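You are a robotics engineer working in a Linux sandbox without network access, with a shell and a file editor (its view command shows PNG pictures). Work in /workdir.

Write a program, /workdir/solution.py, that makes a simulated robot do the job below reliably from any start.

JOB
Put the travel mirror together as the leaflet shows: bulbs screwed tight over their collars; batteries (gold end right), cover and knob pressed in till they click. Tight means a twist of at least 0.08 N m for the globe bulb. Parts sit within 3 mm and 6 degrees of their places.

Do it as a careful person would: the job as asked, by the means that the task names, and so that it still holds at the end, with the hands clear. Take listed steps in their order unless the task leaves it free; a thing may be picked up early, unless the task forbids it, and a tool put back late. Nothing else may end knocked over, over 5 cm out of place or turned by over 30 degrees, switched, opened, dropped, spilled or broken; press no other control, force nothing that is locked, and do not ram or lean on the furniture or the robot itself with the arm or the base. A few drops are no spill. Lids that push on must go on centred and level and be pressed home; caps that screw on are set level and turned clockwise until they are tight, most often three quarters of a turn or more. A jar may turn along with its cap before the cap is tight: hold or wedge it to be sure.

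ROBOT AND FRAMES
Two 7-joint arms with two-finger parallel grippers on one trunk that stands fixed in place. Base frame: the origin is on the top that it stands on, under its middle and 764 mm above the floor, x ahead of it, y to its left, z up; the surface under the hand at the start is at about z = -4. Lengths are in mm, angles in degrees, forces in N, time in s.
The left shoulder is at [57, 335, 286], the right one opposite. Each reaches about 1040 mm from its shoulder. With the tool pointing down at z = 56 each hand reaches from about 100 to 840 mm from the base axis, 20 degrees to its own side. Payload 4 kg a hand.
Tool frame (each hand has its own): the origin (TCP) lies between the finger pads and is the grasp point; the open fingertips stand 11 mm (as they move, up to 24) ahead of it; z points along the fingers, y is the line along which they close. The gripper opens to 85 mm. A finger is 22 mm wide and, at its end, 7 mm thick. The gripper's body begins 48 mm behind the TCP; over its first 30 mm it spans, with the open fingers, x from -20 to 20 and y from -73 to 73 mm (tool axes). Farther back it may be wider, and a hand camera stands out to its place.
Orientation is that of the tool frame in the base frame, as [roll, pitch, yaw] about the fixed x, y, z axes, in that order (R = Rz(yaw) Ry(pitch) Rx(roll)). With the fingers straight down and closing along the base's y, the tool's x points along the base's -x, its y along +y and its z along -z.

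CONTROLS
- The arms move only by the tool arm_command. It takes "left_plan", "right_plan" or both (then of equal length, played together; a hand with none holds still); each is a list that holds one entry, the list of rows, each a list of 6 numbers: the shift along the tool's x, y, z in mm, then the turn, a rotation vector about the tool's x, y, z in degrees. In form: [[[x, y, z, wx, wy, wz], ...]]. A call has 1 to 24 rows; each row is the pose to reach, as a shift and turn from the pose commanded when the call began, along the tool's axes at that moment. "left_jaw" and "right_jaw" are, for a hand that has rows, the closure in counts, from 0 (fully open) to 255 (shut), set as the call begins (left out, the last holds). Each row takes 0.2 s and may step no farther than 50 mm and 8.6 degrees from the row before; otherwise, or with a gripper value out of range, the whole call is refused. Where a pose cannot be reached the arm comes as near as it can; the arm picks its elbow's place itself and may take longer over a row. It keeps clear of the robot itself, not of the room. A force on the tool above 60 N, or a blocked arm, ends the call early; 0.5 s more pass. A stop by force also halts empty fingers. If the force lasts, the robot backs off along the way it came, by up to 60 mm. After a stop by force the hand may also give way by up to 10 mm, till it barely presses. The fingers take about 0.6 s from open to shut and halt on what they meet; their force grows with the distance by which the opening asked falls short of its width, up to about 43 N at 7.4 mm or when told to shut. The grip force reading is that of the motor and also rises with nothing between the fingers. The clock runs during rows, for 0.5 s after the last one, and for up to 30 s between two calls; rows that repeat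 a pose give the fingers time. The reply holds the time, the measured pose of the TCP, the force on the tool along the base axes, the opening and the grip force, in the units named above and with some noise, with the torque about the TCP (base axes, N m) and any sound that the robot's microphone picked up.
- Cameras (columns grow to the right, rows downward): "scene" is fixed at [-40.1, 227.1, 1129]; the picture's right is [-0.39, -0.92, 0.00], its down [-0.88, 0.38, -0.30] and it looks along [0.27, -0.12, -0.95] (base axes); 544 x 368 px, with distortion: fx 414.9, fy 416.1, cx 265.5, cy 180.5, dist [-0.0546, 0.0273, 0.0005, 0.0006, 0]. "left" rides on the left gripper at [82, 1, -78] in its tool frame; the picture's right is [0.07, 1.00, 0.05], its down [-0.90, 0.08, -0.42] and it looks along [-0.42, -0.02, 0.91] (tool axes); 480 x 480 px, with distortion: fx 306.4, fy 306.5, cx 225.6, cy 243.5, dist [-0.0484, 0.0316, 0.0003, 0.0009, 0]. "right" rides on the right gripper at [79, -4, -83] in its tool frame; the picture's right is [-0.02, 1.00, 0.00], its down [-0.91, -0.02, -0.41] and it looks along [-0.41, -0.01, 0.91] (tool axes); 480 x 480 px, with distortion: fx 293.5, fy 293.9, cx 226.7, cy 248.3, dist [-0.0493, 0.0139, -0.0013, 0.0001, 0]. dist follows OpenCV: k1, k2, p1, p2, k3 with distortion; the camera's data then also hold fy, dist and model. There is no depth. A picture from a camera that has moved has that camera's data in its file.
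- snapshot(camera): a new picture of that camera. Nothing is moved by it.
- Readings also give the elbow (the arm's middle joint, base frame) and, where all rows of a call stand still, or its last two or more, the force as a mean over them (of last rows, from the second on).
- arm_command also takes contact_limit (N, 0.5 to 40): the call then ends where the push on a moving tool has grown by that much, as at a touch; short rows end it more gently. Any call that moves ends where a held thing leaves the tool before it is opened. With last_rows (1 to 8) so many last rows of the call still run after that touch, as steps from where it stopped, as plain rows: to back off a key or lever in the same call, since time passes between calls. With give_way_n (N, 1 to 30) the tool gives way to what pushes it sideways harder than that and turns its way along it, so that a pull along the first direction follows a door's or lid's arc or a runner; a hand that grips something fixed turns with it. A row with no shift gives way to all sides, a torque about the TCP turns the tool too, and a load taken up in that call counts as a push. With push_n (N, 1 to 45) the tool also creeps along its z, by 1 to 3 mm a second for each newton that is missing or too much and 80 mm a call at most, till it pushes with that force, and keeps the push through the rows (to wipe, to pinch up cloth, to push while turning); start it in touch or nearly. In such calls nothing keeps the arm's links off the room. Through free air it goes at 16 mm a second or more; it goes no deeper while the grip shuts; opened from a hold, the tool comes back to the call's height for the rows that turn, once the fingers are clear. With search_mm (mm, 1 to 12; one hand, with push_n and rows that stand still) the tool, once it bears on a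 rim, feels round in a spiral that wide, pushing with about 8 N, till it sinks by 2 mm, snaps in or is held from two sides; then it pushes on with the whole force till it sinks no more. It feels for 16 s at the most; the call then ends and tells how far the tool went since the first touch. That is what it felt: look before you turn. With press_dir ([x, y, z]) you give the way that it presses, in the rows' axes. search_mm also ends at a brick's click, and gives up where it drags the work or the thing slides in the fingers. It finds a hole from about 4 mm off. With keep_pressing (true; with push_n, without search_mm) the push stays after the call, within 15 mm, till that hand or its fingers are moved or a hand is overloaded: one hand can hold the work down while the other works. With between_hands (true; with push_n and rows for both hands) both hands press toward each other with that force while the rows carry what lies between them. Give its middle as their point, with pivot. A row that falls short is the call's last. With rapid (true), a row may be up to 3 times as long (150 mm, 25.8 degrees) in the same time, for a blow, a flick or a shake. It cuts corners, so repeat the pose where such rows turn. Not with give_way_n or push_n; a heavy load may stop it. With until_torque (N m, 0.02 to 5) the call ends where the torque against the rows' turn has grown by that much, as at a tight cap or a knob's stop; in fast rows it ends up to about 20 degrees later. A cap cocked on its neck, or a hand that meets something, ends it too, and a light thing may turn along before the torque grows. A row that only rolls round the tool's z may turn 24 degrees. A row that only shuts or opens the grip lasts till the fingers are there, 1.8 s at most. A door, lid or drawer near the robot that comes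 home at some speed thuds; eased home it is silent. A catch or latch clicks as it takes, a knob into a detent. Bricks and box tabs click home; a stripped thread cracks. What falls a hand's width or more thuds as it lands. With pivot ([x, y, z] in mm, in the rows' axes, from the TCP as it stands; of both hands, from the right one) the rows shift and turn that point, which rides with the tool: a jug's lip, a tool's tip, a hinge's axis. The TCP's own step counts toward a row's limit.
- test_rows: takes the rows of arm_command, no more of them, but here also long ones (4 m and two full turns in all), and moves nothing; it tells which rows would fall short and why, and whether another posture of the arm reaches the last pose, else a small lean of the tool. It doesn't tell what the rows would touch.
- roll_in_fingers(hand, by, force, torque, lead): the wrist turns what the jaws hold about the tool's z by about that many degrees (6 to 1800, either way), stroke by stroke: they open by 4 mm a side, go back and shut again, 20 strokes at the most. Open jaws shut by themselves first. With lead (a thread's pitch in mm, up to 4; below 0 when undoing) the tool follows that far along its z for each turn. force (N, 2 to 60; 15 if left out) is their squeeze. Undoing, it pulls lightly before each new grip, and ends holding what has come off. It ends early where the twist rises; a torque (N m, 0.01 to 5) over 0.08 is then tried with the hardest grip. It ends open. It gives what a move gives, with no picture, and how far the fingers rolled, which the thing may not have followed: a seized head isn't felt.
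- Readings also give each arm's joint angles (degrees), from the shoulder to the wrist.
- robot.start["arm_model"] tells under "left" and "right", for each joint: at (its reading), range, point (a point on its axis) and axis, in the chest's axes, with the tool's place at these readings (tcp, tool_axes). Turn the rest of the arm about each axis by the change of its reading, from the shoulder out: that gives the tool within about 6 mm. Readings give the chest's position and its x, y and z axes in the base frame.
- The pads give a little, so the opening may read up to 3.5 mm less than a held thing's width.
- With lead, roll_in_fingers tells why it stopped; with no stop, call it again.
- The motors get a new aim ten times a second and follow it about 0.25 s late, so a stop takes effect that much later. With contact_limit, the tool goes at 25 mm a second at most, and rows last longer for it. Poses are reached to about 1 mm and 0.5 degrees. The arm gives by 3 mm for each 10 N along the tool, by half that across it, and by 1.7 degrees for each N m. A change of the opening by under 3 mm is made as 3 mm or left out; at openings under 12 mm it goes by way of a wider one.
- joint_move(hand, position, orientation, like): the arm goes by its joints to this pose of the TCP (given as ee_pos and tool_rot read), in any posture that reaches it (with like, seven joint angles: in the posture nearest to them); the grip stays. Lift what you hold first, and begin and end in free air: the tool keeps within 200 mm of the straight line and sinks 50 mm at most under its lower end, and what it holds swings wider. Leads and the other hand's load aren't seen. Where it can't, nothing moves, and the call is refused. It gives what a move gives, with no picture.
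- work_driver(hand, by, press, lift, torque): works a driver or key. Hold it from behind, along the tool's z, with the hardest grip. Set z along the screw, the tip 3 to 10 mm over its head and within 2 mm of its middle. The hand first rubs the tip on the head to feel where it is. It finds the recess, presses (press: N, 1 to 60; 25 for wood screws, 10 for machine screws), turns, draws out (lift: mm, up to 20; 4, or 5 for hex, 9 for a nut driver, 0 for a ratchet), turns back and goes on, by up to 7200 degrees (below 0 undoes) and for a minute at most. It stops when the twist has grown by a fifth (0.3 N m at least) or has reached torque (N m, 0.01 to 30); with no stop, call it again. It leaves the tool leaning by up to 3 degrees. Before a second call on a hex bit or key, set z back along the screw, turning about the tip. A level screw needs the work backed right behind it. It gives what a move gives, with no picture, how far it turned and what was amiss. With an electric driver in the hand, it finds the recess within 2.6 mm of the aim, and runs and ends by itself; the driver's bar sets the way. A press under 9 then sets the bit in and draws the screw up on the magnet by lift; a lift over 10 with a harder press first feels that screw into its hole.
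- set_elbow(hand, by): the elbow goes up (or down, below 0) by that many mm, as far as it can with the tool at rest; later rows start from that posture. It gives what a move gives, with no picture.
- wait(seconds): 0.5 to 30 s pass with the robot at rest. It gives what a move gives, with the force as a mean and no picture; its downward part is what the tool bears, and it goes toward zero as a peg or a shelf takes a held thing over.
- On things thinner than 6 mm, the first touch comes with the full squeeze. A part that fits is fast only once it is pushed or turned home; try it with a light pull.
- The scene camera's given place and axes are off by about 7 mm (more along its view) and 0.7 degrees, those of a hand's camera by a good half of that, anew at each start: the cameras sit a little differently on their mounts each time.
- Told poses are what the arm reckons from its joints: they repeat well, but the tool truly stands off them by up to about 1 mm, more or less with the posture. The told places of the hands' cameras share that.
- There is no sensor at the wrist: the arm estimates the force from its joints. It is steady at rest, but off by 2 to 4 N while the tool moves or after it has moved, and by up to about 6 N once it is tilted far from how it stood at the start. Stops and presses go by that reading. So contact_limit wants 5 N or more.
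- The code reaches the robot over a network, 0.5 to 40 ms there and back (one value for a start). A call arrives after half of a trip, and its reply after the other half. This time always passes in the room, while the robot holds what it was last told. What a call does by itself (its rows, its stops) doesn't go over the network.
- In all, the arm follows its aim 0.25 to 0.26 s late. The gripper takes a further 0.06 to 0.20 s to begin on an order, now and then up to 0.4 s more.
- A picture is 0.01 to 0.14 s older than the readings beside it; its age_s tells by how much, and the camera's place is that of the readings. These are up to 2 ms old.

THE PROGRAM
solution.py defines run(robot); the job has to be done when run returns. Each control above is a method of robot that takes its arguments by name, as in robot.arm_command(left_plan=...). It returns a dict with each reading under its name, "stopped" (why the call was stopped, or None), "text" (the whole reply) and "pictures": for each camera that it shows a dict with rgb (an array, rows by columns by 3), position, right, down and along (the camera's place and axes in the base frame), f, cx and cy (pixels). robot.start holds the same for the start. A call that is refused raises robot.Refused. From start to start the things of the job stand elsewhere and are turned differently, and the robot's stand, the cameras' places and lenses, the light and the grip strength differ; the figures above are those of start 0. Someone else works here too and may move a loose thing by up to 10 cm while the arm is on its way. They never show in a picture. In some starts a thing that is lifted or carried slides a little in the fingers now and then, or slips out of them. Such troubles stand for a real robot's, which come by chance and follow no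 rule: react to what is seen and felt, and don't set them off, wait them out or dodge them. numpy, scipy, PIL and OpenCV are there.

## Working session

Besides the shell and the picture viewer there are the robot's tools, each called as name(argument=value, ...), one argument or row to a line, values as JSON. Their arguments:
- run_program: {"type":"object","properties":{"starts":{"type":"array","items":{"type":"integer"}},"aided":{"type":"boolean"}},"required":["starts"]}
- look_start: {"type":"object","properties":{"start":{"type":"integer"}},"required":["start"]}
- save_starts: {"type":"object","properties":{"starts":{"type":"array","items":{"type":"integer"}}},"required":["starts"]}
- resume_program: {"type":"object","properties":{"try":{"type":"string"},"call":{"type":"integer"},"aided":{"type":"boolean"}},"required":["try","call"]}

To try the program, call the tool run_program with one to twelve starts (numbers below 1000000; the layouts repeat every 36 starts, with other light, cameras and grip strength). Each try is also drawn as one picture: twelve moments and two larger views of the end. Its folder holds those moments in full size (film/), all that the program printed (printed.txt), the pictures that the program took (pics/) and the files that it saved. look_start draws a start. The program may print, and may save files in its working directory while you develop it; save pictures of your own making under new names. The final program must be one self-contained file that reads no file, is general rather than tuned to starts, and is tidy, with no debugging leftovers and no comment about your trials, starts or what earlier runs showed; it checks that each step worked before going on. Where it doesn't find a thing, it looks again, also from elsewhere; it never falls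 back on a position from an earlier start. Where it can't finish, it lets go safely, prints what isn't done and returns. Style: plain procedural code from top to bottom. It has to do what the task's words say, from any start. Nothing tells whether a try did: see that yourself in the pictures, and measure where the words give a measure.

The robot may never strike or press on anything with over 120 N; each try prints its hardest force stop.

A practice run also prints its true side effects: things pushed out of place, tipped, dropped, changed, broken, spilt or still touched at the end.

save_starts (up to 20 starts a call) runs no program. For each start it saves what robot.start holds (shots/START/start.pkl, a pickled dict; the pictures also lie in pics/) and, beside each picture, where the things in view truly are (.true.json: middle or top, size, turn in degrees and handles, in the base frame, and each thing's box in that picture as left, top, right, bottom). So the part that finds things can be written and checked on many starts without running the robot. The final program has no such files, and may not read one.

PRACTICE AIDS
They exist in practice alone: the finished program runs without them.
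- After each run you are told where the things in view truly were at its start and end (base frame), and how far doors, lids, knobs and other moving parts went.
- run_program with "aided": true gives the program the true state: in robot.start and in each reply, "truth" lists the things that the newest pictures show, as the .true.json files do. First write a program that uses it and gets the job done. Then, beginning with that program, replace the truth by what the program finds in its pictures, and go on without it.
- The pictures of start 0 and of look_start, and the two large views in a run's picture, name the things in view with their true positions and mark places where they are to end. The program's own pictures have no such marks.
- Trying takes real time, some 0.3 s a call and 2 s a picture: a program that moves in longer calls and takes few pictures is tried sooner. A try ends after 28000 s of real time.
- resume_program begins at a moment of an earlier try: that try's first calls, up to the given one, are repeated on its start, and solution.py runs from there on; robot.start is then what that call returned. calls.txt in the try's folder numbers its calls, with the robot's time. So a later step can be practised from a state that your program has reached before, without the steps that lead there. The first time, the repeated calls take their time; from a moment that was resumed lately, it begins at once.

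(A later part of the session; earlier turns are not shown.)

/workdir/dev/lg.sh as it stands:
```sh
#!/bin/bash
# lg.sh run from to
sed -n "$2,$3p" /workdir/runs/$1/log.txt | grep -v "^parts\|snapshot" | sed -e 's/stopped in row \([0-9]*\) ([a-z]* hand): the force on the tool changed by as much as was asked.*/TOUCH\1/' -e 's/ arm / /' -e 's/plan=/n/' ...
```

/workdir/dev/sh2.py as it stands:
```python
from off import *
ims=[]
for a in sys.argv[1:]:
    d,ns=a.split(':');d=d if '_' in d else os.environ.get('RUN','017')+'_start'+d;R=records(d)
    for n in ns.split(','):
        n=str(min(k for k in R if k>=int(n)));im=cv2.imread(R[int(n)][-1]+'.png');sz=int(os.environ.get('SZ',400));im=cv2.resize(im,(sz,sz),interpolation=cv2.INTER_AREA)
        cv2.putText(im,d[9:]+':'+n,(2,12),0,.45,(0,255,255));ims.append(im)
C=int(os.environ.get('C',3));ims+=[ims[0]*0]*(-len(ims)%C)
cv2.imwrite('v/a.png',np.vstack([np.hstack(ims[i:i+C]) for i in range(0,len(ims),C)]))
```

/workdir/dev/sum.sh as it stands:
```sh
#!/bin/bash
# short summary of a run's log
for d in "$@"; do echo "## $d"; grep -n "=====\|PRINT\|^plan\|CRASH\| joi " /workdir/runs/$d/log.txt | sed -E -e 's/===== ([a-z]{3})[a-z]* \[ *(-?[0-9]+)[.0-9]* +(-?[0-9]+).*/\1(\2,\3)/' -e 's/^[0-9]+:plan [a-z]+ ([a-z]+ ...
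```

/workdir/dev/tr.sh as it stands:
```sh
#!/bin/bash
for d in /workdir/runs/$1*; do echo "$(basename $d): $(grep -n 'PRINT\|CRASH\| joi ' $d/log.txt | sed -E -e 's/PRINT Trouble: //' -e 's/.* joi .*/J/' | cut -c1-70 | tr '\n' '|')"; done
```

run_program(
  starts=[240,241,246,249,250,251,252,253,254,255,256,257],
)

```text
start 240: the program ran to its end; ended at 1331 s after 838 calls; force stops 0; side effects: none; picture: runs/029_start240/film.png
truly, at the start (base frame, mm): travel mirror middle [364.0, -134.0, 21.0], turned -79.0 degrees; chrome collar middle [479.0, -516.0, 10.0], turned 75.0 degrees; chrome collar middle [381.0, -417.0, 10.0], turned -79.0 degrees; chrome collar middle [381.0, -539.0, 10.0], turned -176.0 degrees; chrome collar middle [325.0, -593.0, 1.0], turned -180.0 degrees; chrome collar middle [317.0, -430.0, 10.0], turned -79.0 degrees; globe bulb middle [264.0, 240.0, 22.0], turned -21.0 degrees; globe bulb middle [444.0, 252.0, 22.0], turned -146.0 degrees; globe bulb middle [360.0, 105.0, 32.0], turned -79.0 degrees; globe bulb middle [471.0, 147.0, 24.0], turned 17.0 degrees; globe bulb middle [455.0, 64.0, 21.0], turned -38.0 degrees; globe bulb middle [384.0, 237.0, 21.0], turned 133.0 degrees; battery middle [449.0, -336.0, 9.0], turned 11.0 degrees; battery middle [458.0, -383.0, 9.0], turned -169.0 degrees; battery middle [467.0, -430.0, 9.0], turned -169.0 degrees; battery middle [531.0, -505.0, 9.0], turned -137.0 degrees
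truly, at the end (base frame, mm): travel mirror middle [366.0, -135.0, 21.0], turned -78.0 degrees; chrome collar middle [418.0, -248.0, 31.0], turned 133.0 degrees; chrome collar middle [305.0, -23.0, 31.0], turned -97.0 degrees; chrome collar middle [481.0, -234.0, 31.0], turned -45.0 degrees; chrome collar middle [354.0, -260.0, 31.0], turned -93.0 degrees; chrome collar middle [433.0, 2.0, 31.0], turned -127.0 degrees; chrome collar middle [370.0, -11.0, 31.0], turned -10.0 degrees; globe bulb middle [370.0, -10.0, 52.0], turned 7.0 degrees; globe bulb middle [306.0, -23.0, 52.0], turned 155.0 degrees; globe bulb middle [434.0, 3.0, 52.0], turned 59.0 degrees; globe bulb middle [354.0, -260.0, 52.0], turned 42.0 degrees; globe bulb middle [418.0, -247.0, 52.0], turned 69.0 degrees; globe bulb middle [482.0, -234.0, 52.0], turned 160.0 degrees; battery cover middle [260.0, -129.0, 33.0], turned -78.0 degrees; dimmer knob middle [290.0, -276.0, 32.0], turned -31.0 degrees; dragon t-shirt middle [281.0, -919.0, 35.0], its own corners (two of the hem, then the upper outer ends) [[139.0, -903.0, -4.0], [278.0, -902.0, -5.0], [212.0, -1011.0, -3.0], [197.0, -856.0, -5.0]], the middle of its top edge [419.0, -901.0, 3.0], 13% lying open

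start 241: the program ran to its end; ended at 1625 s after 921 calls; force stops 0; side effects: none; picture: runs/029_start241/film.png
truly, at the start (base frame, mm): travel mirror middle [439.0, -1.0, 22.0], turned 129.0 degrees; chrome collar middle [493.0, 268.0, 2.0], turned -86.0 degrees; chrome collar middle [289.0, 244.0, 11.0], turned 129.0 degrees; chrome collar middle [247.0, 296.0, 11.0], turned 129.0 degrees; chrome collar middle [177.0, 365.0, 2.0], turned -4.0 degrees; chrome collar middle [403.0, 378.0, 2.0], turned 45.0 degrees; chrome collar middle [377.0, 449.0, 2.0], turned 33.0 degrees; globe bulb middle [500.0, -259.0, 34.0], turned 80.0 degrees; globe bulb middle [488.0, -331.0, 22.0], turned 165.0 degrees; globe bulb middle [663.0, -298.0, 19.0], turned 34.0 degrees; globe bulb middle [714.0, -302.0, 23.0], turned -110.0 degrees; globe bulb middle [613.0, -166.0, 34.0], turned -62.0 degrees; globe bulb middle [544.0, -388.0, 23.0], turned 147.0 degrees; battery middle [267.0, 140.0, 10.0], turned -141.0 degrees; battery middle [237.0, 178.0, 10.0], turned 39.0 degrees; battery middle [206.0, 215.0, 10.0], turned 39.0 degrees
truly, at the end (base frame, mm): travel mirror middle [438.0, 2.0, 22.0], turned 129.0 degrees; chrome collar middle [287.0, 37.0, 33.0], turned -121.0 degrees; chrome collar middle [390.0, 120.0, 33.0], turned 28.0 degrees; chrome collar middle [442.0, -153.0, 33.0], turned 97.0 degrees; chrome collar middle [339.0, 79.0, 33.0], turned -24.0 degrees; chrome collar middle [544.0, -69.0, 33.0], turned 96.0 degrees; chrome collar middle [493.0, -112.0, 33.0], turned 55.0 degrees; globe bulb middle [442.0, -153.0, 53.0], turned 18.0 degrees; globe bulb middle [338.0, 79.0, 53.0], turned 81.0 degrees; globe bulb middle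 [544.0, -70.0, 53.0], turned -141.0 degrees; globe bulb middle [389.0, 120.0, 53.0], turned -88.0 degrees; globe bulb middle [493.0, -111.0, 53.0], turned -123.0 degrees; globe bulb middle [287.0, 37.0, 53.0], turned -115.0 degrees; battery cover middle [536.0, 47.0, 34.0], turned -51.0 degrees; dimmer knob middle [440.0, 164.0, 33.0], turned 111.0 degrees; dragon t-shirt middle [143.0, 732.0, 36.0], its own corners (two of the hem, then the upper outer ends) [[276.0, 784.0, -4.0], [154.0, 718.0, -4.0], [161.0, 845.0, -3.0], [247.0, 715.0, -4.0]], the middle of its top edge [30.0, 650.0, 4.0], 13% lying open

start 246: the program ran to its end; ended at 1459 s after 871 calls; force stops 0; side effects: none; picture: runs/029_start246/film.png
truly, at the start (base frame, mm): travel mirror middle [348.0, 199.0, 24.0], turned -90.0 degrees; chrome collar middle [358.0, -244.0, 5.0], turned 162.0 degrees; chrome collar middle [309.0, -77.0, 14.0], turned -90.0 degrees; chrome collar middle [269.0, -201.0, 14.0], turned 76.0 degrees; chrome collar middle [60.0, 81.0, 5.0], turned -34.0 degrees; chrome collar middle [244.0, -77.0, 14.0], turned -90.0 degrees; chrome collar middle [99.0, -89.0, 5.0], turned 142.0 degrees; globe bulb middle [449.0, 383.0, 26.0], turned -126.0 degrees; globe bulb middle [507.0, 525.0, 25.0], turned 165.0 degrees; globe bulb middle [443.0, 603.0, 25.0], turned 58.0 degrees; globe bulb middle [393.0, 501.0, 36.0], turned -90.0 degrees; globe bulb middle [345.0, 383.0, 25.0], turned 75.0 degrees; globe bulb middle [322.0, 554.0, 25.0], turned -112.0 degrees; battery middle [389.0, -13.0, 13.0], turned 0.0 degrees; battery middle [389.0, -60.0, 13.0], turned 180.0 degrees; battery middle [389.0, -107.0, 13.0], turned 180.0 degrees
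truly, at the end (base frame, mm): travel mirror middle [350.0, 198.0, 24.0], turned -90.0 degrees; chrome collar middle [378.0, 318.0, 35.0], turned -4.0 degrees; chrome collar middle [313.0, 317.0, 35.0], turned -74.0 degrees; chrome collar middle [442.0, 79.0, 35.0], turned -164.0 degrees; chrome collar middle [442.0, 317.0, 35.0], turned -152.0 degrees; chrome collar middle [314.0, 80.0, 35.0], turned 29.0 degrees; chrome collar middle [378.0, 79.0, 35.0], turned -100.0 degrees; globe bulb middle [442.0, 318.0, 55.0], turned -164.0 degrees; globe bulb middle [314.0, 317.0, 55.0], turned -11.0 degrees; globe bulb middle [443.0, 79.0, 55.0], turned -133.0 degrees; globe bulb middle [378.0, 317.0, 55.0], turned 162.0 degrees; globe bulb middle [378.0, 79.0, 55.0], turned 169.0 degrees; globe bulb middle [314.0, 79.0, 55.0], turned -162.0 degrees; battery cover middle [249.0, 225.0, 36.0], turned 90.0 degrees; dimmer knob middle [249.0, 77.0, 35.0], turned -15.0 degrees; dragon t-shirt middle [107.0, -553.0, 39.0], its own corners (two of the hem, then the upper outer ends) [[-28.0, -508.0, -1.0], [108.0, -535.0, -1.0], [21.0, -629.0, 1.0], [38.0, -474.0, -1.0]], the middle of its top edge [246.0, -563.0, 7.0], 13% lying open

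start 249: the program ran to its end; ended at 1282 s after 789 calls; force stops 0; side effects: none; picture: runs/029_start249/film.png
truly, at the start (base frame, mm): travel mirror middle [349.0, 111.0, 25.0], turned -102.0 degrees; chrome collar middle [113.0, 18.0, 6.0], turned -2.0 degrees; chrome collar middle [118.0, -248.0, 13.0], turned -90.0 degrees; chrome collar middle [239.0, -211.0, 15.0], turned -102.0 degrees; chrome collar middle [92.0, -71.0, 6.0], turned -81.0 degrees; chrome collar middle [190.0, -135.0, 15.0], turned -102.0 degrees; chrome collar middle [38.0, -141.0, 6.0], turned -127.0 degrees; globe bulb middle [563.0, 351.0, 26.0], turned 164.0 degrees; globe bulb middle [516.0, 438.0, 23.0], turned 138.0 degrees; globe bulb middle [439.0, 326.0, 37.0], turned -102.0 degrees; globe bulb middle [392.0, 508.0, 26.0], turned 87.0 degrees; globe bulb middle [371.0, 341.0, 37.0], turned -102.0 degrees; globe bulb middle [386.0, 410.0, 37.0], turned -102.0 degrees; battery middle [345.0, -103.0, 14.0], turned -12.0 degrees; battery middle [334.0, -149.0, 14.0], turned 168.0 degrees; battery middle [324.0, -195.0, 14.0], turned 168.0 degrees
truly, at the end (base frame, mm): travel mirror middle [350.0, 111.0, 25.0], turned -102.0 degrees; chrome collar middle [415.0, -23.0, 36.0], turned 92.0 degrees; chrome collar middle [340.0, 235.0, 36.0], turned 50.0 degrees; chrome collar middle [464.0, 208.0, 36.0], turned -160.0 degrees; chrome collar middle [290.0, 3.0, 36.0], turned -34.0 degrees; chrome collar middle [353.0, -10.0, 36.0], turned 5.0 degrees; chrome collar middle [403.0, 221.0, 36.0], turned -33.0 degrees; globe bulb middle [353.0, -10.0, 56.0], turned 79.0 degrees; globe bulb middle [415.0, -23.0, 56.0], turned -75.0 degrees; globe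 bulb middle [465.0, 208.0, 56.0], turned -9.0 degrees; globe bulb middle [290.0, 3.0, 56.0], turned 90.0 degrees; globe bulb middle [403.0, 221.0, 56.0], turned -34.0 degrees; globe bulb middle [340.0, 234.0, 56.0], turned -51.0 degrees; battery cover middle [258.0, 158.0, 37.0], turned 78.0 degrees; dimmer knob middle [227.0, 15.0, 36.0], turned -30.0 degrees; laptop power button middle [311.0, -749.0, 8.0], slid to -0.0 (shut 0.0, open 2.0)
truly, parts that move: laptop power button slides from 0 (shut) to 2 (open) mm: -0 at the start, -0 to -0 on the way, -0 at the end

start 250: the program ran to its end; ended at 1475 s after 854 calls; force stops 0; side effects: none; picture: runs/029_start250/film.png
truly, at the start (base frame, mm): travel mirror middle [323.0, 127.0, 19.0], turned -82.0 degrees; chrome collar middle [313.0, -97.0, 8.0], turned -82.0 degrees; chrome collar middle [322.0, -162.0, 8.0], turned -82.0 degrees; chrome collar middle [331.0, -228.0, 8.0], turned -82.0 degrees; chrome collar middle [305.0, -326.0, -1.0], turned -101.0 degrees; chrome collar middle [76.0, -179.0, -1.0], turned 2.0 degrees; chrome collar middle [146.0, -178.0, -1.0], turned 102.0 degrees; globe bulb middle [240.0, 486.0, 19.0], turned 176.0 degrees; globe bulb middle [427.0, 526.0, 19.0], turned -146.0 degrees; globe bulb middle [348.0, 324.0, 21.0], turned -93.0 degrees; globe bulb middle [324.0, 443.0, 30.0], turned -10.0 degrees; globe bulb middle [302.0, 507.0, 19.0], turned 116.0 degrees; globe bulb middle [251.0, 433.0, 30.0], turned 37.0 degrees; battery middle [396.0, -84.0, 7.0], turned 8.0 degrees; battery middle [402.0, -133.0, 7.0], turned -172.0 degrees; battery middle [409.0, -181.0, 7.0], turned -172.0 degrees
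truly, at the end (base frame, mm): travel mirror middle [324.0, 129.0, 19.0], turned -82.0 degrees; chrome collar middle [336.0, 254.0, 29.0], turned -107.0 degrees; chrome collar middle [369.0, 11.0, 29.0], turned 45.0 degrees; chrome collar middle [402.0, 264.0, 29.0], turned -119.0 degrees; chrome collar middle [435.0, 20.0, 29.0], turned 38.0 degrees; chrome collar middle [270.0, 246.0, 29.0], turned -35.0 degrees; chrome collar middle [304.0, 2.0, 29.0], turned -160.0 degrees; globe bulb middle [303.0, 1.0, 50.0], turned 151.0 degrees; globe bulb middle [270.0, 246.0, 50.0], turned -19.0 degrees; globe bulb middle [435.0, 19.0, 50.0], turned 59.0 degrees; globe bulb middle [402.0, 264.0, 50.0], turned -122.0 degrees; globe bulb middle [369.0, 10.0, 50.0], turned 58.0 degrees; globe bulb middle [336.0, 255.0, 50.0], turned -118.0 degrees; battery cover middle [216.0, 142.0, 31.0], turned 98.0 degrees; dimmer knob middle [237.0, -10.0, 30.0], turned -29.0 degrees; dragon t-shirt middle [191.0, -652.0, 32.0], its own corners (two of the hem, then the upper outer ends) [[51.0, -627.0, -7.0], [189.0, -634.0, -8.0], [116.0, -739.0, -6.0], [111.0, -584.0, -8.0]], the middle of its top edge [330.0, -642.0, 0.0], 13% lying open

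start 251: the program ran to its end; ended at 1270 s after 772 calls; force stops 0; side effects: none; picture: runs/029_start251/film.png
truly, at the start (base frame, mm): travel mirror middle [334.0, 33.0, 21.0], turned -82.0 degrees; chrome collar middle [345.0, -373.0, 10.0], turned 171.0 degrees; chrome collar middle [336.0, -255.0, 10.0], turned -82.0 degrees; chrome collar middle [346.0, -320.0, 10.0], turned -82.0 degrees; chrome collar middle [294.0, -410.0, 6.0], turned -76.0 degrees; chrome collar middle [271.0, -264.0, 10.0], turned -82.0 degrees; chrome collar middle [151.0, -312.0, 1.0], turned -141.0 degrees; globe bulb middle [410.0, 419.0, 22.0], turned -142.0 degrees; globe bulb middle [264.0, 392.0, 22.0], turned -106.0 degrees; globe bulb middle [485.0, 329.0, 9.0], turned 15.0 degrees; globe bulb middle [332.0, 348.0, 32.0], turned 52.0 degrees; globe bulb middle [351.0, 437.0, 22.0], turned 116.0 degrees; globe bulb middle [260.0, 338.0, 32.0], turned -7.0 degrees; battery middle [409.0, -176.0, 9.0], turned 8.0 degrees; battery middle [415.0, -225.0, 9.0], turned -172.0 degrees; battery middle [422.0, -273.0, 9.0], turned -172.0 degrees
truly, at the end (base frame, mm): travel mirror middle [334.0, 33.0, 21.0], turned -82.0 degrees; chrome collar middle [345.0, 159.0, 31.0], turned 135.0 degrees; chrome collar middle [314.0, -93.0, 31.0], turned 0.0 degrees; chrome collar middle [411.0, 168.0, 31.0], turned -99.0 degrees; chrome collar middle [280.0, 150.0, 31.0], turned -8.0 degrees; chrome collar middle [445.0, -75.0, 31.0], turned 31.0 degrees; chrome collar middle [379.0, -84.0, 31.0], turned -58.0 degrees; globe bulb middle [445.0, -75.0, 52.0], turned -172.0 degrees; globe bulb middle [380.0, -84.0, 52.0], turned 114.0 degrees; globe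 bulb middle [314.0, -93.0, 52.0], turned 2.0 degrees; globe bulb middle [411.0, 168.0, 52.0], turned -54.0 degrees; globe bulb middle [280.0, 150.0, 52.0], turned 43.0 degrees; globe bulb middle [345.0, 159.0, 52.0], turned -93.0 degrees; battery cover middle [226.0, 46.0, 33.0], turned -82.0 degrees; dimmer knob middle [248.0, -105.0, 32.0], turned -45.0 degrees; dragon t-shirt middle [209.0, -747.0, 34.0], its own corners (two of the hem, then the upper outer ends) [[69.0, -723.0, -5.0], [207.0, -729.0, -5.0], [135.0, -835.0, -4.0], [129.0, -679.0, -6.0]], the middle of its top edge [348.0, -735.0, 2.0], 13% lying open

start 252: the program ran to its end; ended at 1310 s after 801 calls; force stops 0; side effects: none; picture: runs/029_start252/film.png
truly, at the start (base frame, mm): travel mirror middle [328.0, 94.0, 22.0], turned -92.0 degrees; chrome collar middle [285.0, -116.0, 12.0], turned -92.0 degrees; chrome collar middle [144.0, -297.0, 4.0], turned -9.0 degrees; chrome collar middle [59.0, -180.0, 4.0], turned 16.0 degrees; chrome collar middle [75.0, -67.0, 4.0], turned 162.0 degrees; chrome collar middle [217.0, -300.0, 12.0], turned -76.0 degrees; chrome collar middle [217.0, -242.0, 12.0], turned -92.0 degrees; globe bulb middle [447.0, 321.0, 34.0], turned -92.0 degrees; globe bulb middle [489.0, 198.0, 23.0], turned 179.0 degrees; globe bulb middle [351.0, 474.0, 23.0], turned -94.0 degrees; globe bulb middle [496.0, 389.0, 25.0], turned -15.0 degrees; globe bulb middle [501.0, 456.0, 23.0], turned 23.0 degrees; globe bulb middle [436.0, 471.0, 23.0], turned -110.0 degrees; battery middle [364.0, -118.0, 11.0], turned -2.0 degrees; battery middle [363.0, -164.0, 11.0], turned 178.0 degrees; battery middle [362.0, -211.0, 11.0], turned 178.0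 degrees
truly, at the end (base frame, mm): travel mirror middle [327.0, 98.0, 22.0], turned -91.0 degrees; chrome collar middle [422.0, 215.0, 33.0], turned -135.0 degrees; chrome collar middle [353.0, -21.0, 33.0], turned 65.0 degrees; chrome collar middle [289.0, -19.0, 33.0], turned 58.0 degrees; chrome collar middle [358.0, 217.0, 33.0], turned 100.0 degrees; chrome collar middle [417.0, -22.0, 33.0], turned 30.0 degrees; chrome collar middle [295.0, 217.0, 33.0], turned 177.0 degrees; globe bulb middle [422.0, 214.0, 53.0], turned -4.0 degrees; globe bulb middle [358.0, 216.0, 53.0], turned 153.0 degrees; globe bulb middle [294.0, 217.0, 53.0], turned 171.0 degrees; globe bulb middle [417.0, -22.0, 53.0], turned -83.0 degrees; globe bulb middle [289.0, -20.0, 53.0], turned 156.0 degrees; globe bulb middle [353.0, -21.0, 53.0], turned 141.0 degrees; battery cover middle [227.0, 126.0, 34.0], turned -91.0 degrees; dimmer knob middle [224.0, -20.0, 34.0], turned -59.0 degrees; dragon t-shirt middle [71.0, -653.0, 37.0], its own corners (two of the hem, then the upper outer ends) [[-63.0, -605.0, -2.0], [72.0, -635.0, -3.0], [-17.0, -727.0, -1.0], [4.0, -573.0, -3.0]], the middle of its top edge [210.0, -666.0, 5.0], 13% lying open

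start 253: the program ran to its end; ended at 1576 s after 932 calls; force stops 0; side effects: none; picture: runs/029_start253/film.png
truly, at the start (base frame, mm): travel mirror middle [283.0, -34.0, 23.0], turned -91.0 degrees; chrome collar middle [31.0, -229.0, 4.0], turned -27.0 degrees; chrome collar middle [241.0, -304.0, 12.0], turned -91.0 degrees; chrome collar middle [240.0, -367.0, 12.0], turned -91.0 degrees; chrome collar middle [180.0, -240.0, 12.0], turned -91.0 degrees; chrome collar middle [176.0, -435.0, 10.0], turned 177.0 degrees; chrome collar middle [-6.0, -380.0, 4.0], turned 90.0 degrees; globe bulb middle [362.0, 333.0, 24.0], turned 91.0 degrees; globe bulb middle [262.0, 332.0, 24.0], turned -124.0 degrees; globe bulb middle [457.0, 249.0, 24.0], turned -51.0 degrees; globe bulb middle [469.0, 178.0, 14.0], turned -19.0 degrees; globe bulb middle [260.0, 193.0, 34.0], turned -91.0 degrees; globe bulb middle [325.0, 140.0, 24.0], turned -164.0 degrees; battery middle [321.0, -242.0, 12.0], turned -1.0 degrees; battery middle [344.0, -477.0, 3.0], turned -11.0 degrees; battery middle [319.0, -335.0, 12.0], turned 179.0 degrees
truly, at the end (base frame, mm): travel mirror middle [281.0, -37.0, 23.0], turned -90.0 degrees; chrome collar middle [308.0, -153.0, 33.0], turned 17.0 degrees; chrome collar middle [245.0, -154.0, 33.0], turned -1.0 degrees; chrome collar middle [246.0, 79.0, 33.0], turned -139.0 degrees; chrome collar middle [371.0, -154.0, 33.0], turned -46.0 degrees; chrome collar middle [309.0, 79.0, 33.0], turned 49.0 degrees; chrome collar middle [372.0, 78.0, 33.0], turned -31.0 degrees; globe bulb middle [245.0, -154.0, 53.0], turned 138.0 degrees; globe bulb middle [308.0, -154.0, 53.0], turned 54.0 degrees;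 globe bulb middle [309.0, 79.0, 53.0], turned 88.0 degrees; globe bulb middle [246.0, 79.0, 53.0], turned -152.0 degrees; globe bulb middle [372.0, 79.0, 53.0], turned 92.0 degrees; globe bulb middle [371.0, -154.0, 53.0], turned 169.0 degrees; battery cover middle [182.0, -11.0, 35.0], turned -90.0 degrees; dimmer knob middle [181.0, -155.0, 34.0], turned -12.0 degrees; dragon t-shirt middle [33.0, -784.0, 38.0], its own corners (two of the hem, then the upper outer ends) [[-101.0, -738.0, -2.0], [34.0, -766.0, -2.0], [-54.0, -859.0, 0.0], [-35.0, -704.0, -2.0]], the middle of its top edge [173.0, -795.0, 6.0], 13% lying open

start 254: the program ran to its end; ended at 1345 s after 783 calls; force stops 0; side effects: none; picture: runs/029_start254/film.png
truly, at the start (base frame, mm): travel mirror middle [375.0, 53.0, 26.0], turned -101.0 degrees; chrome collar middle [295.0, -158.0, 15.0], turned -101.0 degrees; chrome collar middle [282.0, -224.0, 15.0], turned -101.0 degrees; chrome collar middle [270.0, -289.0, 15.0], turned -101.0 degrees; chrome collar middle [229.0, -145.0, 15.0], turned -101.0 degrees; chrome collar middle [96.0, -199.0, 7.0], turned -29.0 degrees; chrome collar middle [204.0, -277.0, 15.0], turned -101.0 degrees; globe bulb middle [538.0, 439.0, 27.0], turned 128.0 degrees; globe bulb middle [550.0, 341.0, 38.0], turned -101.0 degrees; globe bulb middle [595.0, 329.0, 27.0], turned 169.0 degrees; globe bulb middle [477.0, 355.0, 38.0], turned -101.0 degrees; globe bulb middle [377.0, 249.0, 24.0], turned -18.0 degrees; globe bulb middle [386.0, 445.0, 27.0], turned 142.0 degrees; battery middle [377.0, -172.0, 15.0], turned -11.0 degrees; battery middle [368.0, -221.0, 15.0], turned 169.0 degrees; battery middle [359.0, -269.0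, 15.0], turned 169.0 degrees
truly, at the end (base frame, mm): travel mirror middle [373.0, 51.0, 26.0], turned -102.0 degrees; chrome collar middle [310.0, -63.0, 37.0], turned 9.0 degrees; chrome collar middle [376.0, -77.0, 37.0], turned 105.0 degrees; chrome collar middle [494.0, 153.0, 37.0], turned -157.0 degrees; chrome collar middle [428.0, 166.0, 37.0], turned -145.0 degrees; chrome collar middle [442.0, -90.0, 37.0], turned 4.0 degrees; chrome collar middle [361.0, 179.0, 37.0], turned -118.0 degrees; globe bulb middle [377.0, -77.0, 58.0], turned 106.0 degrees; globe bulb middle [362.0, 180.0, 58.0], turned 66.0 degrees; globe bulb middle [311.0, -63.0, 58.0], turned -165.0 degrees; globe bulb middle [493.0, 153.0, 58.0], turned 80.0 degrees; globe bulb middle [427.0, 166.0, 58.0], turned 38.0 degrees; globe bulb middle [442.0, -91.0, 58.0], turned 169.0 degrees; battery cover middle [275.0, 99.0, 39.0], turned 78.0 degrees; dimmer knob middle [244.0, -51.0, 38.0], turned -54.0 degrees; dragon t-shirt middle [3.0, -644.0, 40.0], its own corners (two of the hem, then the upper outer ends) [[-122.0, -576.0, 0.0], [7.0, -626.0, 0.0], [-95.0, -703.0, 2.0], [-51.0, -554.0, 0.0]], the middle of its top edge [138.0, -679.0, 8.0], 13% lying open

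start 255: the program ran to its end; ended at 1386 s after 856 calls; force stops 0; side effects: none; picture: runs/029_start255/film.png
truly, at the start (base frame, mm): travel mirror middle [359.0, 46.0, 24.0], turned -84.0 degrees; chrome collar middle [442.0, -342.0, 13.0], turned -103.0 degrees; chrome collar middle [352.0, -246.0, 13.0], turned -84.0 degrees; chrome collar middle [359.0, -312.0, 13.0], turned -84.0 degrees; chrome collar middle [102.0, -177.0, 5.0], turned -103.0 degrees; chrome collar middle [222.0, -323.0, 5.0], turned -8.0 degrees; chrome collar middle [304.0, -358.0, 13.0], turned 178.0 degrees; globe bulb middle [476.0, 421.0, 25.0], turned -70.0 degrees; globe bulb middle [497.0, 347.0, 22.0], turned -102.0 degrees; globe bulb middle [336.0, 411.0, 25.0], turned -113.0 degrees; globe bulb middle [369.0, 365.0, 36.0], turned -78.0 degrees; globe bulb middle [303.0, 283.0, 36.0], turned -58.0 degrees; globe bulb middle [387.0, 239.0, 25.0], turned -71.0 degrees; battery middle [428.0, -169.0, 13.0], turned 6.0 degrees; battery middle [433.0, -218.0, 13.0], turned -174.0 degrees; battery middle [438.0, -267.0, 13.0], turned -174.0 degrees
truly, at the end (base frame, mm): travel mirror middle [359.0, 46.0, 24.0], turned -84.0 degrees; chrome collar middle [375.0, 172.0, 35.0], turned 66.0 degrees; chrome collar middle [335.0, -81.0, 35.0], turned -2.0 degrees; chrome collar middle [467.0, -67.0, 35.0], turned 13.0 degrees; chrome collar middle [401.0, -74.0, 35.0], turned -37.0 degrees; chrome collar middle [441.0, 181.0, 35.0], turned 43.0 degrees; chrome collar middle [308.0, 166.0, 35.0], turned 137.0 degrees; globe bulb middle [401.0, -74.0, 56.0], turned 119.0 degrees; globe bulb middle [335.0, -81.0, 56.0], turned 142.0 degrees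; globe bulb middle [308.0, 166.0, 56.0], turned -145.0 degrees; globe bulb middle [441.0, 180.0, 56.0], turned 75.0 degrees; globe bulb middle [375.0, 173.0, 56.0], turned 169.0 degrees; globe bulb middle [468.0, -67.0, 56.0], turned -131.0 degrees; battery cover middle [251.0, 63.0, 37.0], turned -84.0 degrees; dimmer knob middle [267.0, -90.0, 36.0], turned -55.0 degrees; dragon t-shirt middle [208.0, -729.0, 38.0], its own corners (two of the hem, then the upper outer ends) [[69.0, -701.0, -2.0], [207.0, -711.0, -2.0], [131.0, -815.0, 0.0], [130.0, -659.0, -2.0]], the middle of its top edge [348.0, -723.0, 6.0], 13% lying open

start 256: the program ran to its end; ended at 2358 s after 1436 calls; force stops 0; side effects: none; picture: runs/029_start256/film.png
truly, at the start (base frame, mm): travel mirror middle [330.0, 41.0, 21.0], turned -88.0 degrees; chrome collar middle [299.0, -251.0, 10.0], turned -88.0 degrees; chrome collar middle [282.0, -409.0, 1.0], turned -65.0 degrees; chrome collar middle [232.0, -253.0, 10.0], turned -88.0 degrees; chrome collar middle [234.0, -321.0, 10.0], turned -88.0 degrees; globe bulb middle [486.0, 204.0, 21.0], turned -85.0 degrees; globe bulb middle [300.0, 432.0, 22.0], turned 85.0 degrees; globe bulb middle [388.0, 413.0, 21.0], turned 57.0 degrees; globe bulb middle [432.0, 436.0, 22.0], turned 164.0 degrees; globe bulb middle [294.0, 284.0, 33.0], turned 170.0 degrees; globe bulb middle [291.0, 358.0, 33.0], turned 97.0 degrees; battery middle [382.0, -180.0, 9.0], turned 2.0 degrees; battery middle [383.0, -230.0, 9.0], turned -178.0 degrees; battery middle [458.0, -350.0, 9.0], turned -29.0 degrees; battery middle [390.0, -403.0, 5.0], turned -59.0 degrees; battery cover middle [212.0, 341.0, 12.0], turned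 -88.0 degrees
truly, at the end (base frame, mm): travel mirror middle [329.0, 44.0, 21.0], turned -88.0 degrees; chrome collar middle [295.0, -82.0, 32.0], turned -130.0 degrees; chrome collar middle [362.0, -79.0, 32.0], turned -40.0 degrees; chrome collar middle [287.0, 168.0, 32.0], turned -96.0 degrees; chrome collar middle [354.0, 170.0, 32.0], turned -101.0 degrees; chrome collar middle [429.0, -78.0, 32.0], turned -88.0 degrees; globe bulb middle [430.0, -78.0, 53.0], turned -175.0 degrees; globe bulb middle [287.0, 168.0, 53.0], turned 84.0 degrees; globe bulb middle [665.0, 195.0, 23.0], turned 37.0 degrees; globe bulb middle [362.0, -80.0, 53.0], turned 79.0 degrees; globe bulb middle [354.0, 170.0, 53.0], turned 168.0 degrees; battery cover middle [221.0, 69.0, 34.0], turned -88.0 degrees; dimmer knob middle [226.0, -86.0, 33.0], turned -58.0 degrees; dragon t-shirt middle [117.0, -719.0, 34.0], its own corners (two of the hem, then the upper outer ends) [[-19.0, -680.0, -5.0], [117.0, -701.0, -6.0], [34.0, -798.0, -4.0], [45.0, -643.0, -6.0]], the middle of its top edge [257.0, -724.0, 2.0], 13% lying open; rust skirt middle [401.0, 811.0, 3.0], its own corners (two of the hem, then the upper outer ends) [[186.0, 1050.0, -4.0], [198.0, 564.0, -5.0], [631.0, 643.0, -5.0], [618.0, 991.0, -4.0]], the middle of its top edge [624.0, 827.0, -5.0], 100% lying open; ironing pad middle [403.0, 815.0, -3.0], turned -88.0 degrees
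truly, parts that move: lint roller's sticky roll turns from 0 (shut) to 360 (open) degrees: -0 at the start, -0 to -0 on the way, -0 at the end; laptop lid turns from 0 (shut) to 125 (open) degrees: 110.1 at the start, 110.1 to 110.1 on the way, 110.1 at the end; iron heat dial turns from 0 (shut) to 270 (open) degrees: 0 at the start, 0 to 0 on the way, 0 at the end
Not done: 1 x bulb.

start 257: the program ran to its end; ended at 1547 s after 884 calls; force stops 0; side effects: none; picture: runs/029_start257/film.png
truly, at the start (base frame, mm): travel mirror middle [317.0, 130.0, 27.0], turned -82.0 degrees; chrome collar middle [253.0, -293.0, 16.0], turned 91.0 degrees; chrome collar middle [320.0, -162.0, 16.0], turned -82.0 degrees; chrome collar middle [309.0, -274.0, 16.0], turned -157.0 degrees; chrome collar middle [244.0, -105.0, 16.0], turned -82.0 degrees; chrome collar middle [136.0, -164.0, 7.0], turned 156.0 degrees; chrome collar middle [67.0, -211.0, 7.0], turned 106.0 degrees; globe bulb middle [372.0, 536.0, 28.0], turned -91.0 degrees; globe bulb middle [439.0, 437.0, 28.0], turned 130.0 degrees; globe bulb middle [249.0, 501.0, 28.0], turned -61.0 degrees; globe bulb middle [305.0, 521.0, 28.0], turned -151.0 degrees; globe bulb middle [253.0, 364.0, 39.0], turned -157.0 degrees; globe bulb middle [325.0, 321.0, 28.0], turned -179.0 degrees; battery middle [393.0, -82.0, 15.0], turned 8.0 degrees; battery middle [431.0, -267.0, 15.0], turned 5.0 degrees; battery middle [407.0, -180.0, 15.0], turned -172.0 degrees
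truly, at the end (base frame, mm): travel mirror middle [318.0, 134.0, 27.0], turned -81.0 degrees; chrome collar middle [432.0, 26.0, 38.0], turned 173.0 degrees; chrome collar middle [329.0, 261.0, 38.0], turned -92.0 degrees; chrome collar middle [395.0, 271.0, 38.0], turned 168.0 degrees; chrome collar middle [300.0, 6.0, 38.0], turned 42.0 degrees; chrome collar middle [262.0, 251.0, 38.0], turned 152.0 degrees; chrome collar middle [366.0, 16.0, 38.0], turned 173.0 degrees; globe bulb middle [328.0, 261.0, 59.0], turned -128.0 degrees; globe bulb middle [299.0, 6.0, 59.0], turned -66.0 degrees; globe bulb middle [366.0, 16.0, 59.0], turned 67.0 degrees; globe bulb middle [262.0, 251.0, 59.0], turned -35.0 degrees; globe bulb middle [395.0, 271.0, 59.0], turned 160.0 degrees; globe bulb middle [432.0, 26.0, 59.0], turned 141.0 degrees; battery cover middle [209.0, 145.0, 40.0], turned 99.0 degrees; dimmer knob middle [232.0, -7.0, 39.0], turned -30.0 degrees; dragon t-shirt middle [193.0, -650.0, 40.0], its own corners (two of the hem, then the upper outer ends) [[52.0, -627.0, 1.0], [191.0, -632.0, 1.0], [119.0, -738.0, 2.0], [113.0, -583.0, 0.0]], the middle of its top edge [332.0, -639.0, 8.0], 13% lying open
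```

```bash
cd /workdir; dev/tr.sh 029 | cut -c1-600; dev/sum.sh 029_start256 | cut -c400-2000; grep -n "^parts" runs/029_start256/log.txt | sed -n '8p'
```

```text
029_start240: 
029_start241: 229:the left arm cannot get there|244:the right arm stopped: out of reach|1071:the bulb is not where it was seen|
029_start246: 371:the collar is no longer where it was|
029_start249: J|
029_start250: 681:the bulb is not where it was seen|
029_start251: 
029_start252: 
029_start253: 320:the fingers did not close on the knob's sides|330:the knob is not where it was seen|671:the bulb is not where it was seen|
029_start254: 349:the collar does not go over its socket|401:the fingers did not close on the collar's sides|501:the collar is not where it was seen|
029_start255: 337:the collar is not where it was seen|472:the collar is no longer where it was|524:the fingers met something on their way to the collar|540:the fingers met something on their way to the collar|
029_start256: 888:the bulb is not where it was seen|1099:the bulb is not where it was seen|1536:the bulb is not where it was seen|1813:a bulb could not be fitted|1816:PRINT Not done: 1 x bulb.|
029_start257: 363:the collar is no longer where it was|505:the collar does not go over its socket|648:the bulb is not where it was seen|

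ot-lc14l0 516:bul(292,284) seat-lc4l0 578:bul(289,358) seat-lc5l6 639:bul(380,416) spot-lc18l12 666:bul(307,430) tray-lc16l30 694:bul(294,283) seat-lc5l0 757:bul(432,444) tray-lc10l30 783:bul(365,359) seat-lc1l0 847:bul(368,-285) tray-lc7l15 881:bul(363,362) 888:<<the bulb is not where it was seen>> 889:bul(441,-210) tray-lc8l15 918:bul(365,360) tray-lc3l60 942:bul(439,361) tray-rc12l30 974:bul(365,357) tray-lc3l52 1002:bul(441,286) tray-lc9l15 1032:bul(365,359) tray-lc3l52 1055:bul(441,287) tray-rc15l30 1085:bul(441,356) 1099:<<the bulb is not where it was seen>> 1100:bul(443,337) tray-lc7l30 1125:bul(439,362) tray-lc4l52 1148:bul(441,288) tray-lc8l15 1171:bul(364,359) tray-lc3l60 1194:bul(367,286) tray-rc14l15 1229:bul(439,360) tray-lc5l42 1257:bul(441,289) tray-lc5l15 1283:bul(363,359) tray-lc3l60 1306:bul(366,285) tray-rc14l15 1339:bul(440,360) tray-lc4l52 1366:bul(440,288) tray-lc8l15 1389:bul(363,358) seat-lc1l0 1448:bul(434,564) tray-lc5l15 1475:bul(365,359) tray-lc4l52 1499:bul(441,289) tray-lc5l15 1528:bul(364,357) 1536:<<the bulb is not where it was seen>> 1537:===== search bulb 1671:===== search bulb 1813:<<a bulb could not be fitted>> 1816:PRINT Not done: 1 x bulb. 
100:parts bat[457,-349] bat[389,-402] col[283,-408] col[232,-252] bat[380,-180] bat[382,-229] col[234,-320] kno[471,-212] col[69,-87] col[299,-251] col[160,-245] bul[290,357] bul[381,417] bul[433,444] bul[307,431] cov[213,341] bul[293,285] bul[494,205]
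```

```bash
cd /workdir; dev/lg.sh 029_start256 847 975 170 | grep -v "^#.*jaw=0\|^direction\| n1 p\| n3 p" | cut -c1-150; sed -n '847,975p' runs/029_start256/log.txt | grep "snapshot" | tr '\n' ' '
```

```text
===== bulb [ 368.94 -285.22 27.46] -> [126. -37. 37.2]
tray [0. 0. 0. 0. 0.] [0.]
measured bulb [ 369.18 -280.84 25.86] 66.00 [0.86 0.86]
plan bulb tray left cost 7.14 lean 15.00 w 39.74 [364.95 360.56 41.76]
#638 t1019 l n24,jaw=70 p [365.9, -282.6, 111.4] F [0 0 2] Tz -0.10 op 62.0/0 j [ 73 68 16 30 0 87 -100]
#639 t1020 l n2,jaw=70 p [366.2, -282.6, 82.3] F [-1 -1 0] Tz -0.14 op 62.0/0 j [ 74 69 16 32 0 83 -101]
last look [-0.02 -0.43 0.15] -0.00 [0.84 0.86 0.87]
#641 t1023 l n2,cont=9,jaw=106 p [365.8, -283.0, 37.9] F [1 0 2] Tz 0.05 op 50.0/0 j [ 74 71 16 35 0 78 -102]
#642 t1024 l n2,jaw=255 p [365.7, -283.0, 37.8] F [ 1 -1 2] Tz 0.07 op 39.2/40 j [ 74 71 16 35 0 78 -102]
#643 t1026 l n1,cont=12 p [366.3, -282.3, 58.4] F [-2 1 -1] Tz -0.12 op 39.2/41 j [ 74 70 16 34 0 80 -102]
#645 t1031 l n24 p [368.0, 369.0, 106.1] F [ 2 -1 3] Tz -0.28 op 39.2/41 j [-32 47 4 103 -30 78 -16]
#646 t1032 l n2 p [368.2, 368.9, 105.9] F [ 2 -1 3] Tz -0.28 op 39.2/41 j [-32 47 4 103 -30 78 -16]
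in hand [ 0.65 -0. 12.38] moved [-0.15 -0.17 0.36] [-0. -0. -0.] 0.58 9
tray [ 0.61 0.08 0.1 0.11 -0.01] [0.97]
#649 t1035 l n1,cont=7 p [368.1, 369.5, 64.8] F [ 0 -1 3] Tz -0.12 op 39.2/40 j [-32 52 4 103 -31 74 -13] TOUCH1
over place [ 0.27 0.85 14.6 ]
#650 t1042 l n2,push=9,sear=4,pres=[0.8, -0.0, 0.6] p [366.5, 371.6, 52.1] F [1 0 5] Tz -0.20 op 39.2/41 j [-33 54 4 102 -31 72 -12] stopped in row 2 
over place [-1.32 3.03 4.22]
#652 t1044 l n2,jaw=110 p [366.5, 371.7, 54.4] F [1 0 2] Tz -0.15 op 48.0/0 j [-33 53 4 103 -31 73 -12]
===== bulb [363.65 362.97 46.08] -> [126. 99. 37.2]
PRINT Trouble: the bulb is not where it was seen
===== bulb [ 441.31 -210.68 23.17] -> [126. 99. 37.2]
tray [0. 0. 0. 0. 0.] [0.]
measured bulb [ 441.85 -211.27 22.54] 66.00 [0.83 0.83]
plan bulb tray left cost 8.42 lean 15.00 w 39.74 [364.97 359.94 41.86]
#668 t1070 l n18,jaw=70 p [441.3, -214.1, 78.5] F [-2 -1 0] Tz -0.11 op 62.0/0 j [ 62 71 9 28 4 90 -123]
last look [ 0.03 -0.09 0.6 ] -0.00 [0.83 0.82 0.8 ]
#671 t1072 l n2,cont=9,jaw=106 p [440.0, -214.5, 36.1] F [-1 0 2] Tz -0.11 op 50.0/0 j [ 63 73 10 32 4 85 -124]
#672 t1074 l n2,jaw=255 p [439.9, -214.5, 36.2] F [-1 0 2] Tz -0.10 op 39.2/41 j [ 63 73 10 31 4 85 -124]
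#673 t1075 l n1,cont=12 p [440.0, -214.4, 56.3] F [0 0 0] Tz -0.19 op 39.2/40 j [ 63 72 10 30 4 87 -124]
#675 t1080 l n23 p [366.8, 369.2, 106.1] F [ 0 -1 4] Tz -0.14 op 39.2/41 j [-40 48 -8 102 -24 74 -23]
in hand [ 0.21 -0. 13.45] moved [-0.12 -0.14 0.13] [-0. -0. -0.] 0.70 9
tray [-0.19 0.15 0.07 -0.01 -0.02] [0.99]
#679 t1084 l n1,cont=7 p [369.1, 370.1, 50.6] F [ 2 -2 8] Tz -0.42 op 39.2/41 j [-40 55 -7 102 -25 69 -20]
over place [0.54 0.02 0.06]
#680 t1086 l n2,jaw=110 p [369.1, 370.0, 50.5] F [ 2 -2 4] Tz -0.41 op 48.8/0 j [-40 54 -7 102 -25 69 -20]
===== bulb [365.66 360.16 41.99] -> [126. 99. 37.2]
tray [-0.23 -0.26 -0.03 -0.05 0.2 ] [1.]
measured bulb [364.89 360.6 43.21] 66.00 [0.95]
plan bulb tray left cost 3.71 lean 60.00 w 39.74 [439.36 362.63 41.9 ]
#686 t1093 l n11,jaw=70 p [363.1, 372.1, 93.5] F [1 0 2] Tz -0.30 op 62.4/0 j [-54 51 -5 116 -42 67 -14]
last look [ 0.13 -0.85 -1.03] -0.00 [0.95 0.63]
#688 t1096 l n2,cont=9,jaw=106 p [363.1, 370.7, 46.7] F [1 0 2] Tz -0.10 op 49.2/0 j [-54 58 -5 114 -44 63 -10]
#689 t1098 l n2,jaw=255 p [363.1, 370.7, 47.6] F [1 0 3] Tz -0.13 op 39.6/40 j [-54 58 -5 114 -44 63 -10]
#690 t1099 l n1,cont=12 p [363.1, 370.4, 67.3] F [1 1 1] Tz -0.34 op 39.6/41 j [-54 55 -5 115 -43 64 -11]
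#692 t1103 l n18 p [439.2, 362.8, 108.8] F [-2 -1 0] Tz -0.06 op 38.8/39 j [ -4 23 0 122 1 29 -8]
in hand [-0.87 -0. 12.34] moved [ 0.13 0.12 -0.25] [0. 0. 0.] 0.68 9
tray [-0. -0.27 0.02 -0.04 0.02] [0.69]
#696 t1106 l n1,cont=7 p [439.2, 361.9, 52.9] F [0 0 1] Tz -0.25 op 38.8/39 j [ -4 31 1 125 1 18 -8]
over place [ 0.71 -0.67 -1.12]
#697 t1108 l n2,jaw=112 p [439.2, 361.9, 52.9] F [0 0 1] Tz -0.25 op 48.0/0 j [ -4 31 1 125 1 18 -8]
===== bulb [439.82 361.91 40.8 ] -> [126. 99. 37.2]
tray [-0.39 0.42 0.02 -0.01 0.04] [1.]
measured bulb [438.32 362.99 40.71] 78.00 [0.85]
plan bulb tray right cost 12.68 lean 30.00 w 39.74 [365.04 360.76 41.94]
#703 t1116 l n19 p [137.8, 764.8, 344.8] F [ 1 -1 1] Tz 0.00 op 85.2/0 j [-56 20 35 79 -11 86 11]
#706 t1123 r n24,jaw=70 p [682.7, -375.3, 339.3] F [-1 -1 2] Tz 0.08 op 62.0/0 j [ 14 40 30 48 -6 85 -24]
#707 t1129 r n24,jaw=70 p [423.3, 346.7, 172.3] F [1 0 0] Tz 0.03 op 62.0/0 j [ 80 63 29 36 0 68 -59]
#708 t1130 r n3,jaw=70 p [431.6, 360.3, 91.6] F [2 0 0] Tz -0.08 op 62.0/0 j [ 79 70 29 35 -1 62 -62]
last look [-1.09 0.62 -1.3 ] -0.00 [0.85]
#711 t1133 r n2,cont=9,jaw=106 p [431.0, 362.7, 50.8] F [0 0 1] Tz -0.02 op 50.0/0 j [ 79 73 29 36 -1 59 -63]
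#712 t1134 r n2,jaw=255 p [430.9, 362.7, 50.9] F [1 0 0] Tz 0.00 op 38.4/41 j [ 79 73 29 36 -1 59 -63]
#713 t1136 r n1,cont=12 p [431.2, 362.1, 70.6] F [ 1 -1 0] Tz 0.09 op 38.4/41 j [ 79 72 29 35 -1 60 -63]
#715 t1140 r n19 p [368.7, 352.2, 105.9] F [ 4 -2 1] Tz 0.18 op 38.4/40 j [ 46 59 -9 68 -56 42 -78]
in hand [-0.21 -0. 13.15] moved [-0.11 -0.05 0.42] [-0. -0. -0.] 0.83 9
tray [ 0.69 0.23 -0.11 0.13 -0.2 ] [0.94]
#718 t1143 r n1,cont=7 p [368.9, 349.9, 63.0] F [ 2 -3 0] Tz -0.03 op 38.4/41 j [ 45 63 -10 68 -57 40 -73] TOUCH1
over place [-0.03 -0.63 12.26]
#719 t1146 r n2,push=9,sear=4,pres=[0.7, 0.0, 0.7] p [369.2, 348.3, 51.4] F [ 2 -1 4] Tz 0.14 op 38.4/41 j [ 44 65 -11 68 -57 39 -71] stopped in row 2
over place [ 0.16 -2.42 1.22]
#721 t1148 r n2,jaw=113 p [369.0, 348.2, 53.1] F [ 3 -1 1] Tz 0.20 op 47.2/0 j [ 44 65 -11 68 -57 40 -71]
===== bulb [365.37 357.66 43.06] -> [126. 99. 37.2]
#724 t1156 r n24 p [676.9, -264.8, 338.8] F [2 0 2] Tz 0.06 op 47.2/0 j [ 1 31 12 66 -33 72 -57]
#632 snapshot left #636 snapshot left #640 snapshot left #647 snapshot left #656 snapshot left #659 snapshot left #663 snapshot left #666 snapshot left #670 snapshot left #677 snapshot left #684 snapshot left #687 snapshot left #693 snapshot left #701 snapshot left #710 snapshot right #716 snapshot right 
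```

```bash
cd /workdir; RUN=029 C=3 SZ=420 python3 dev/sh2.py 256:640 256:647 256:656 256:684 256:693 256:701
```

```text
(no output)
```

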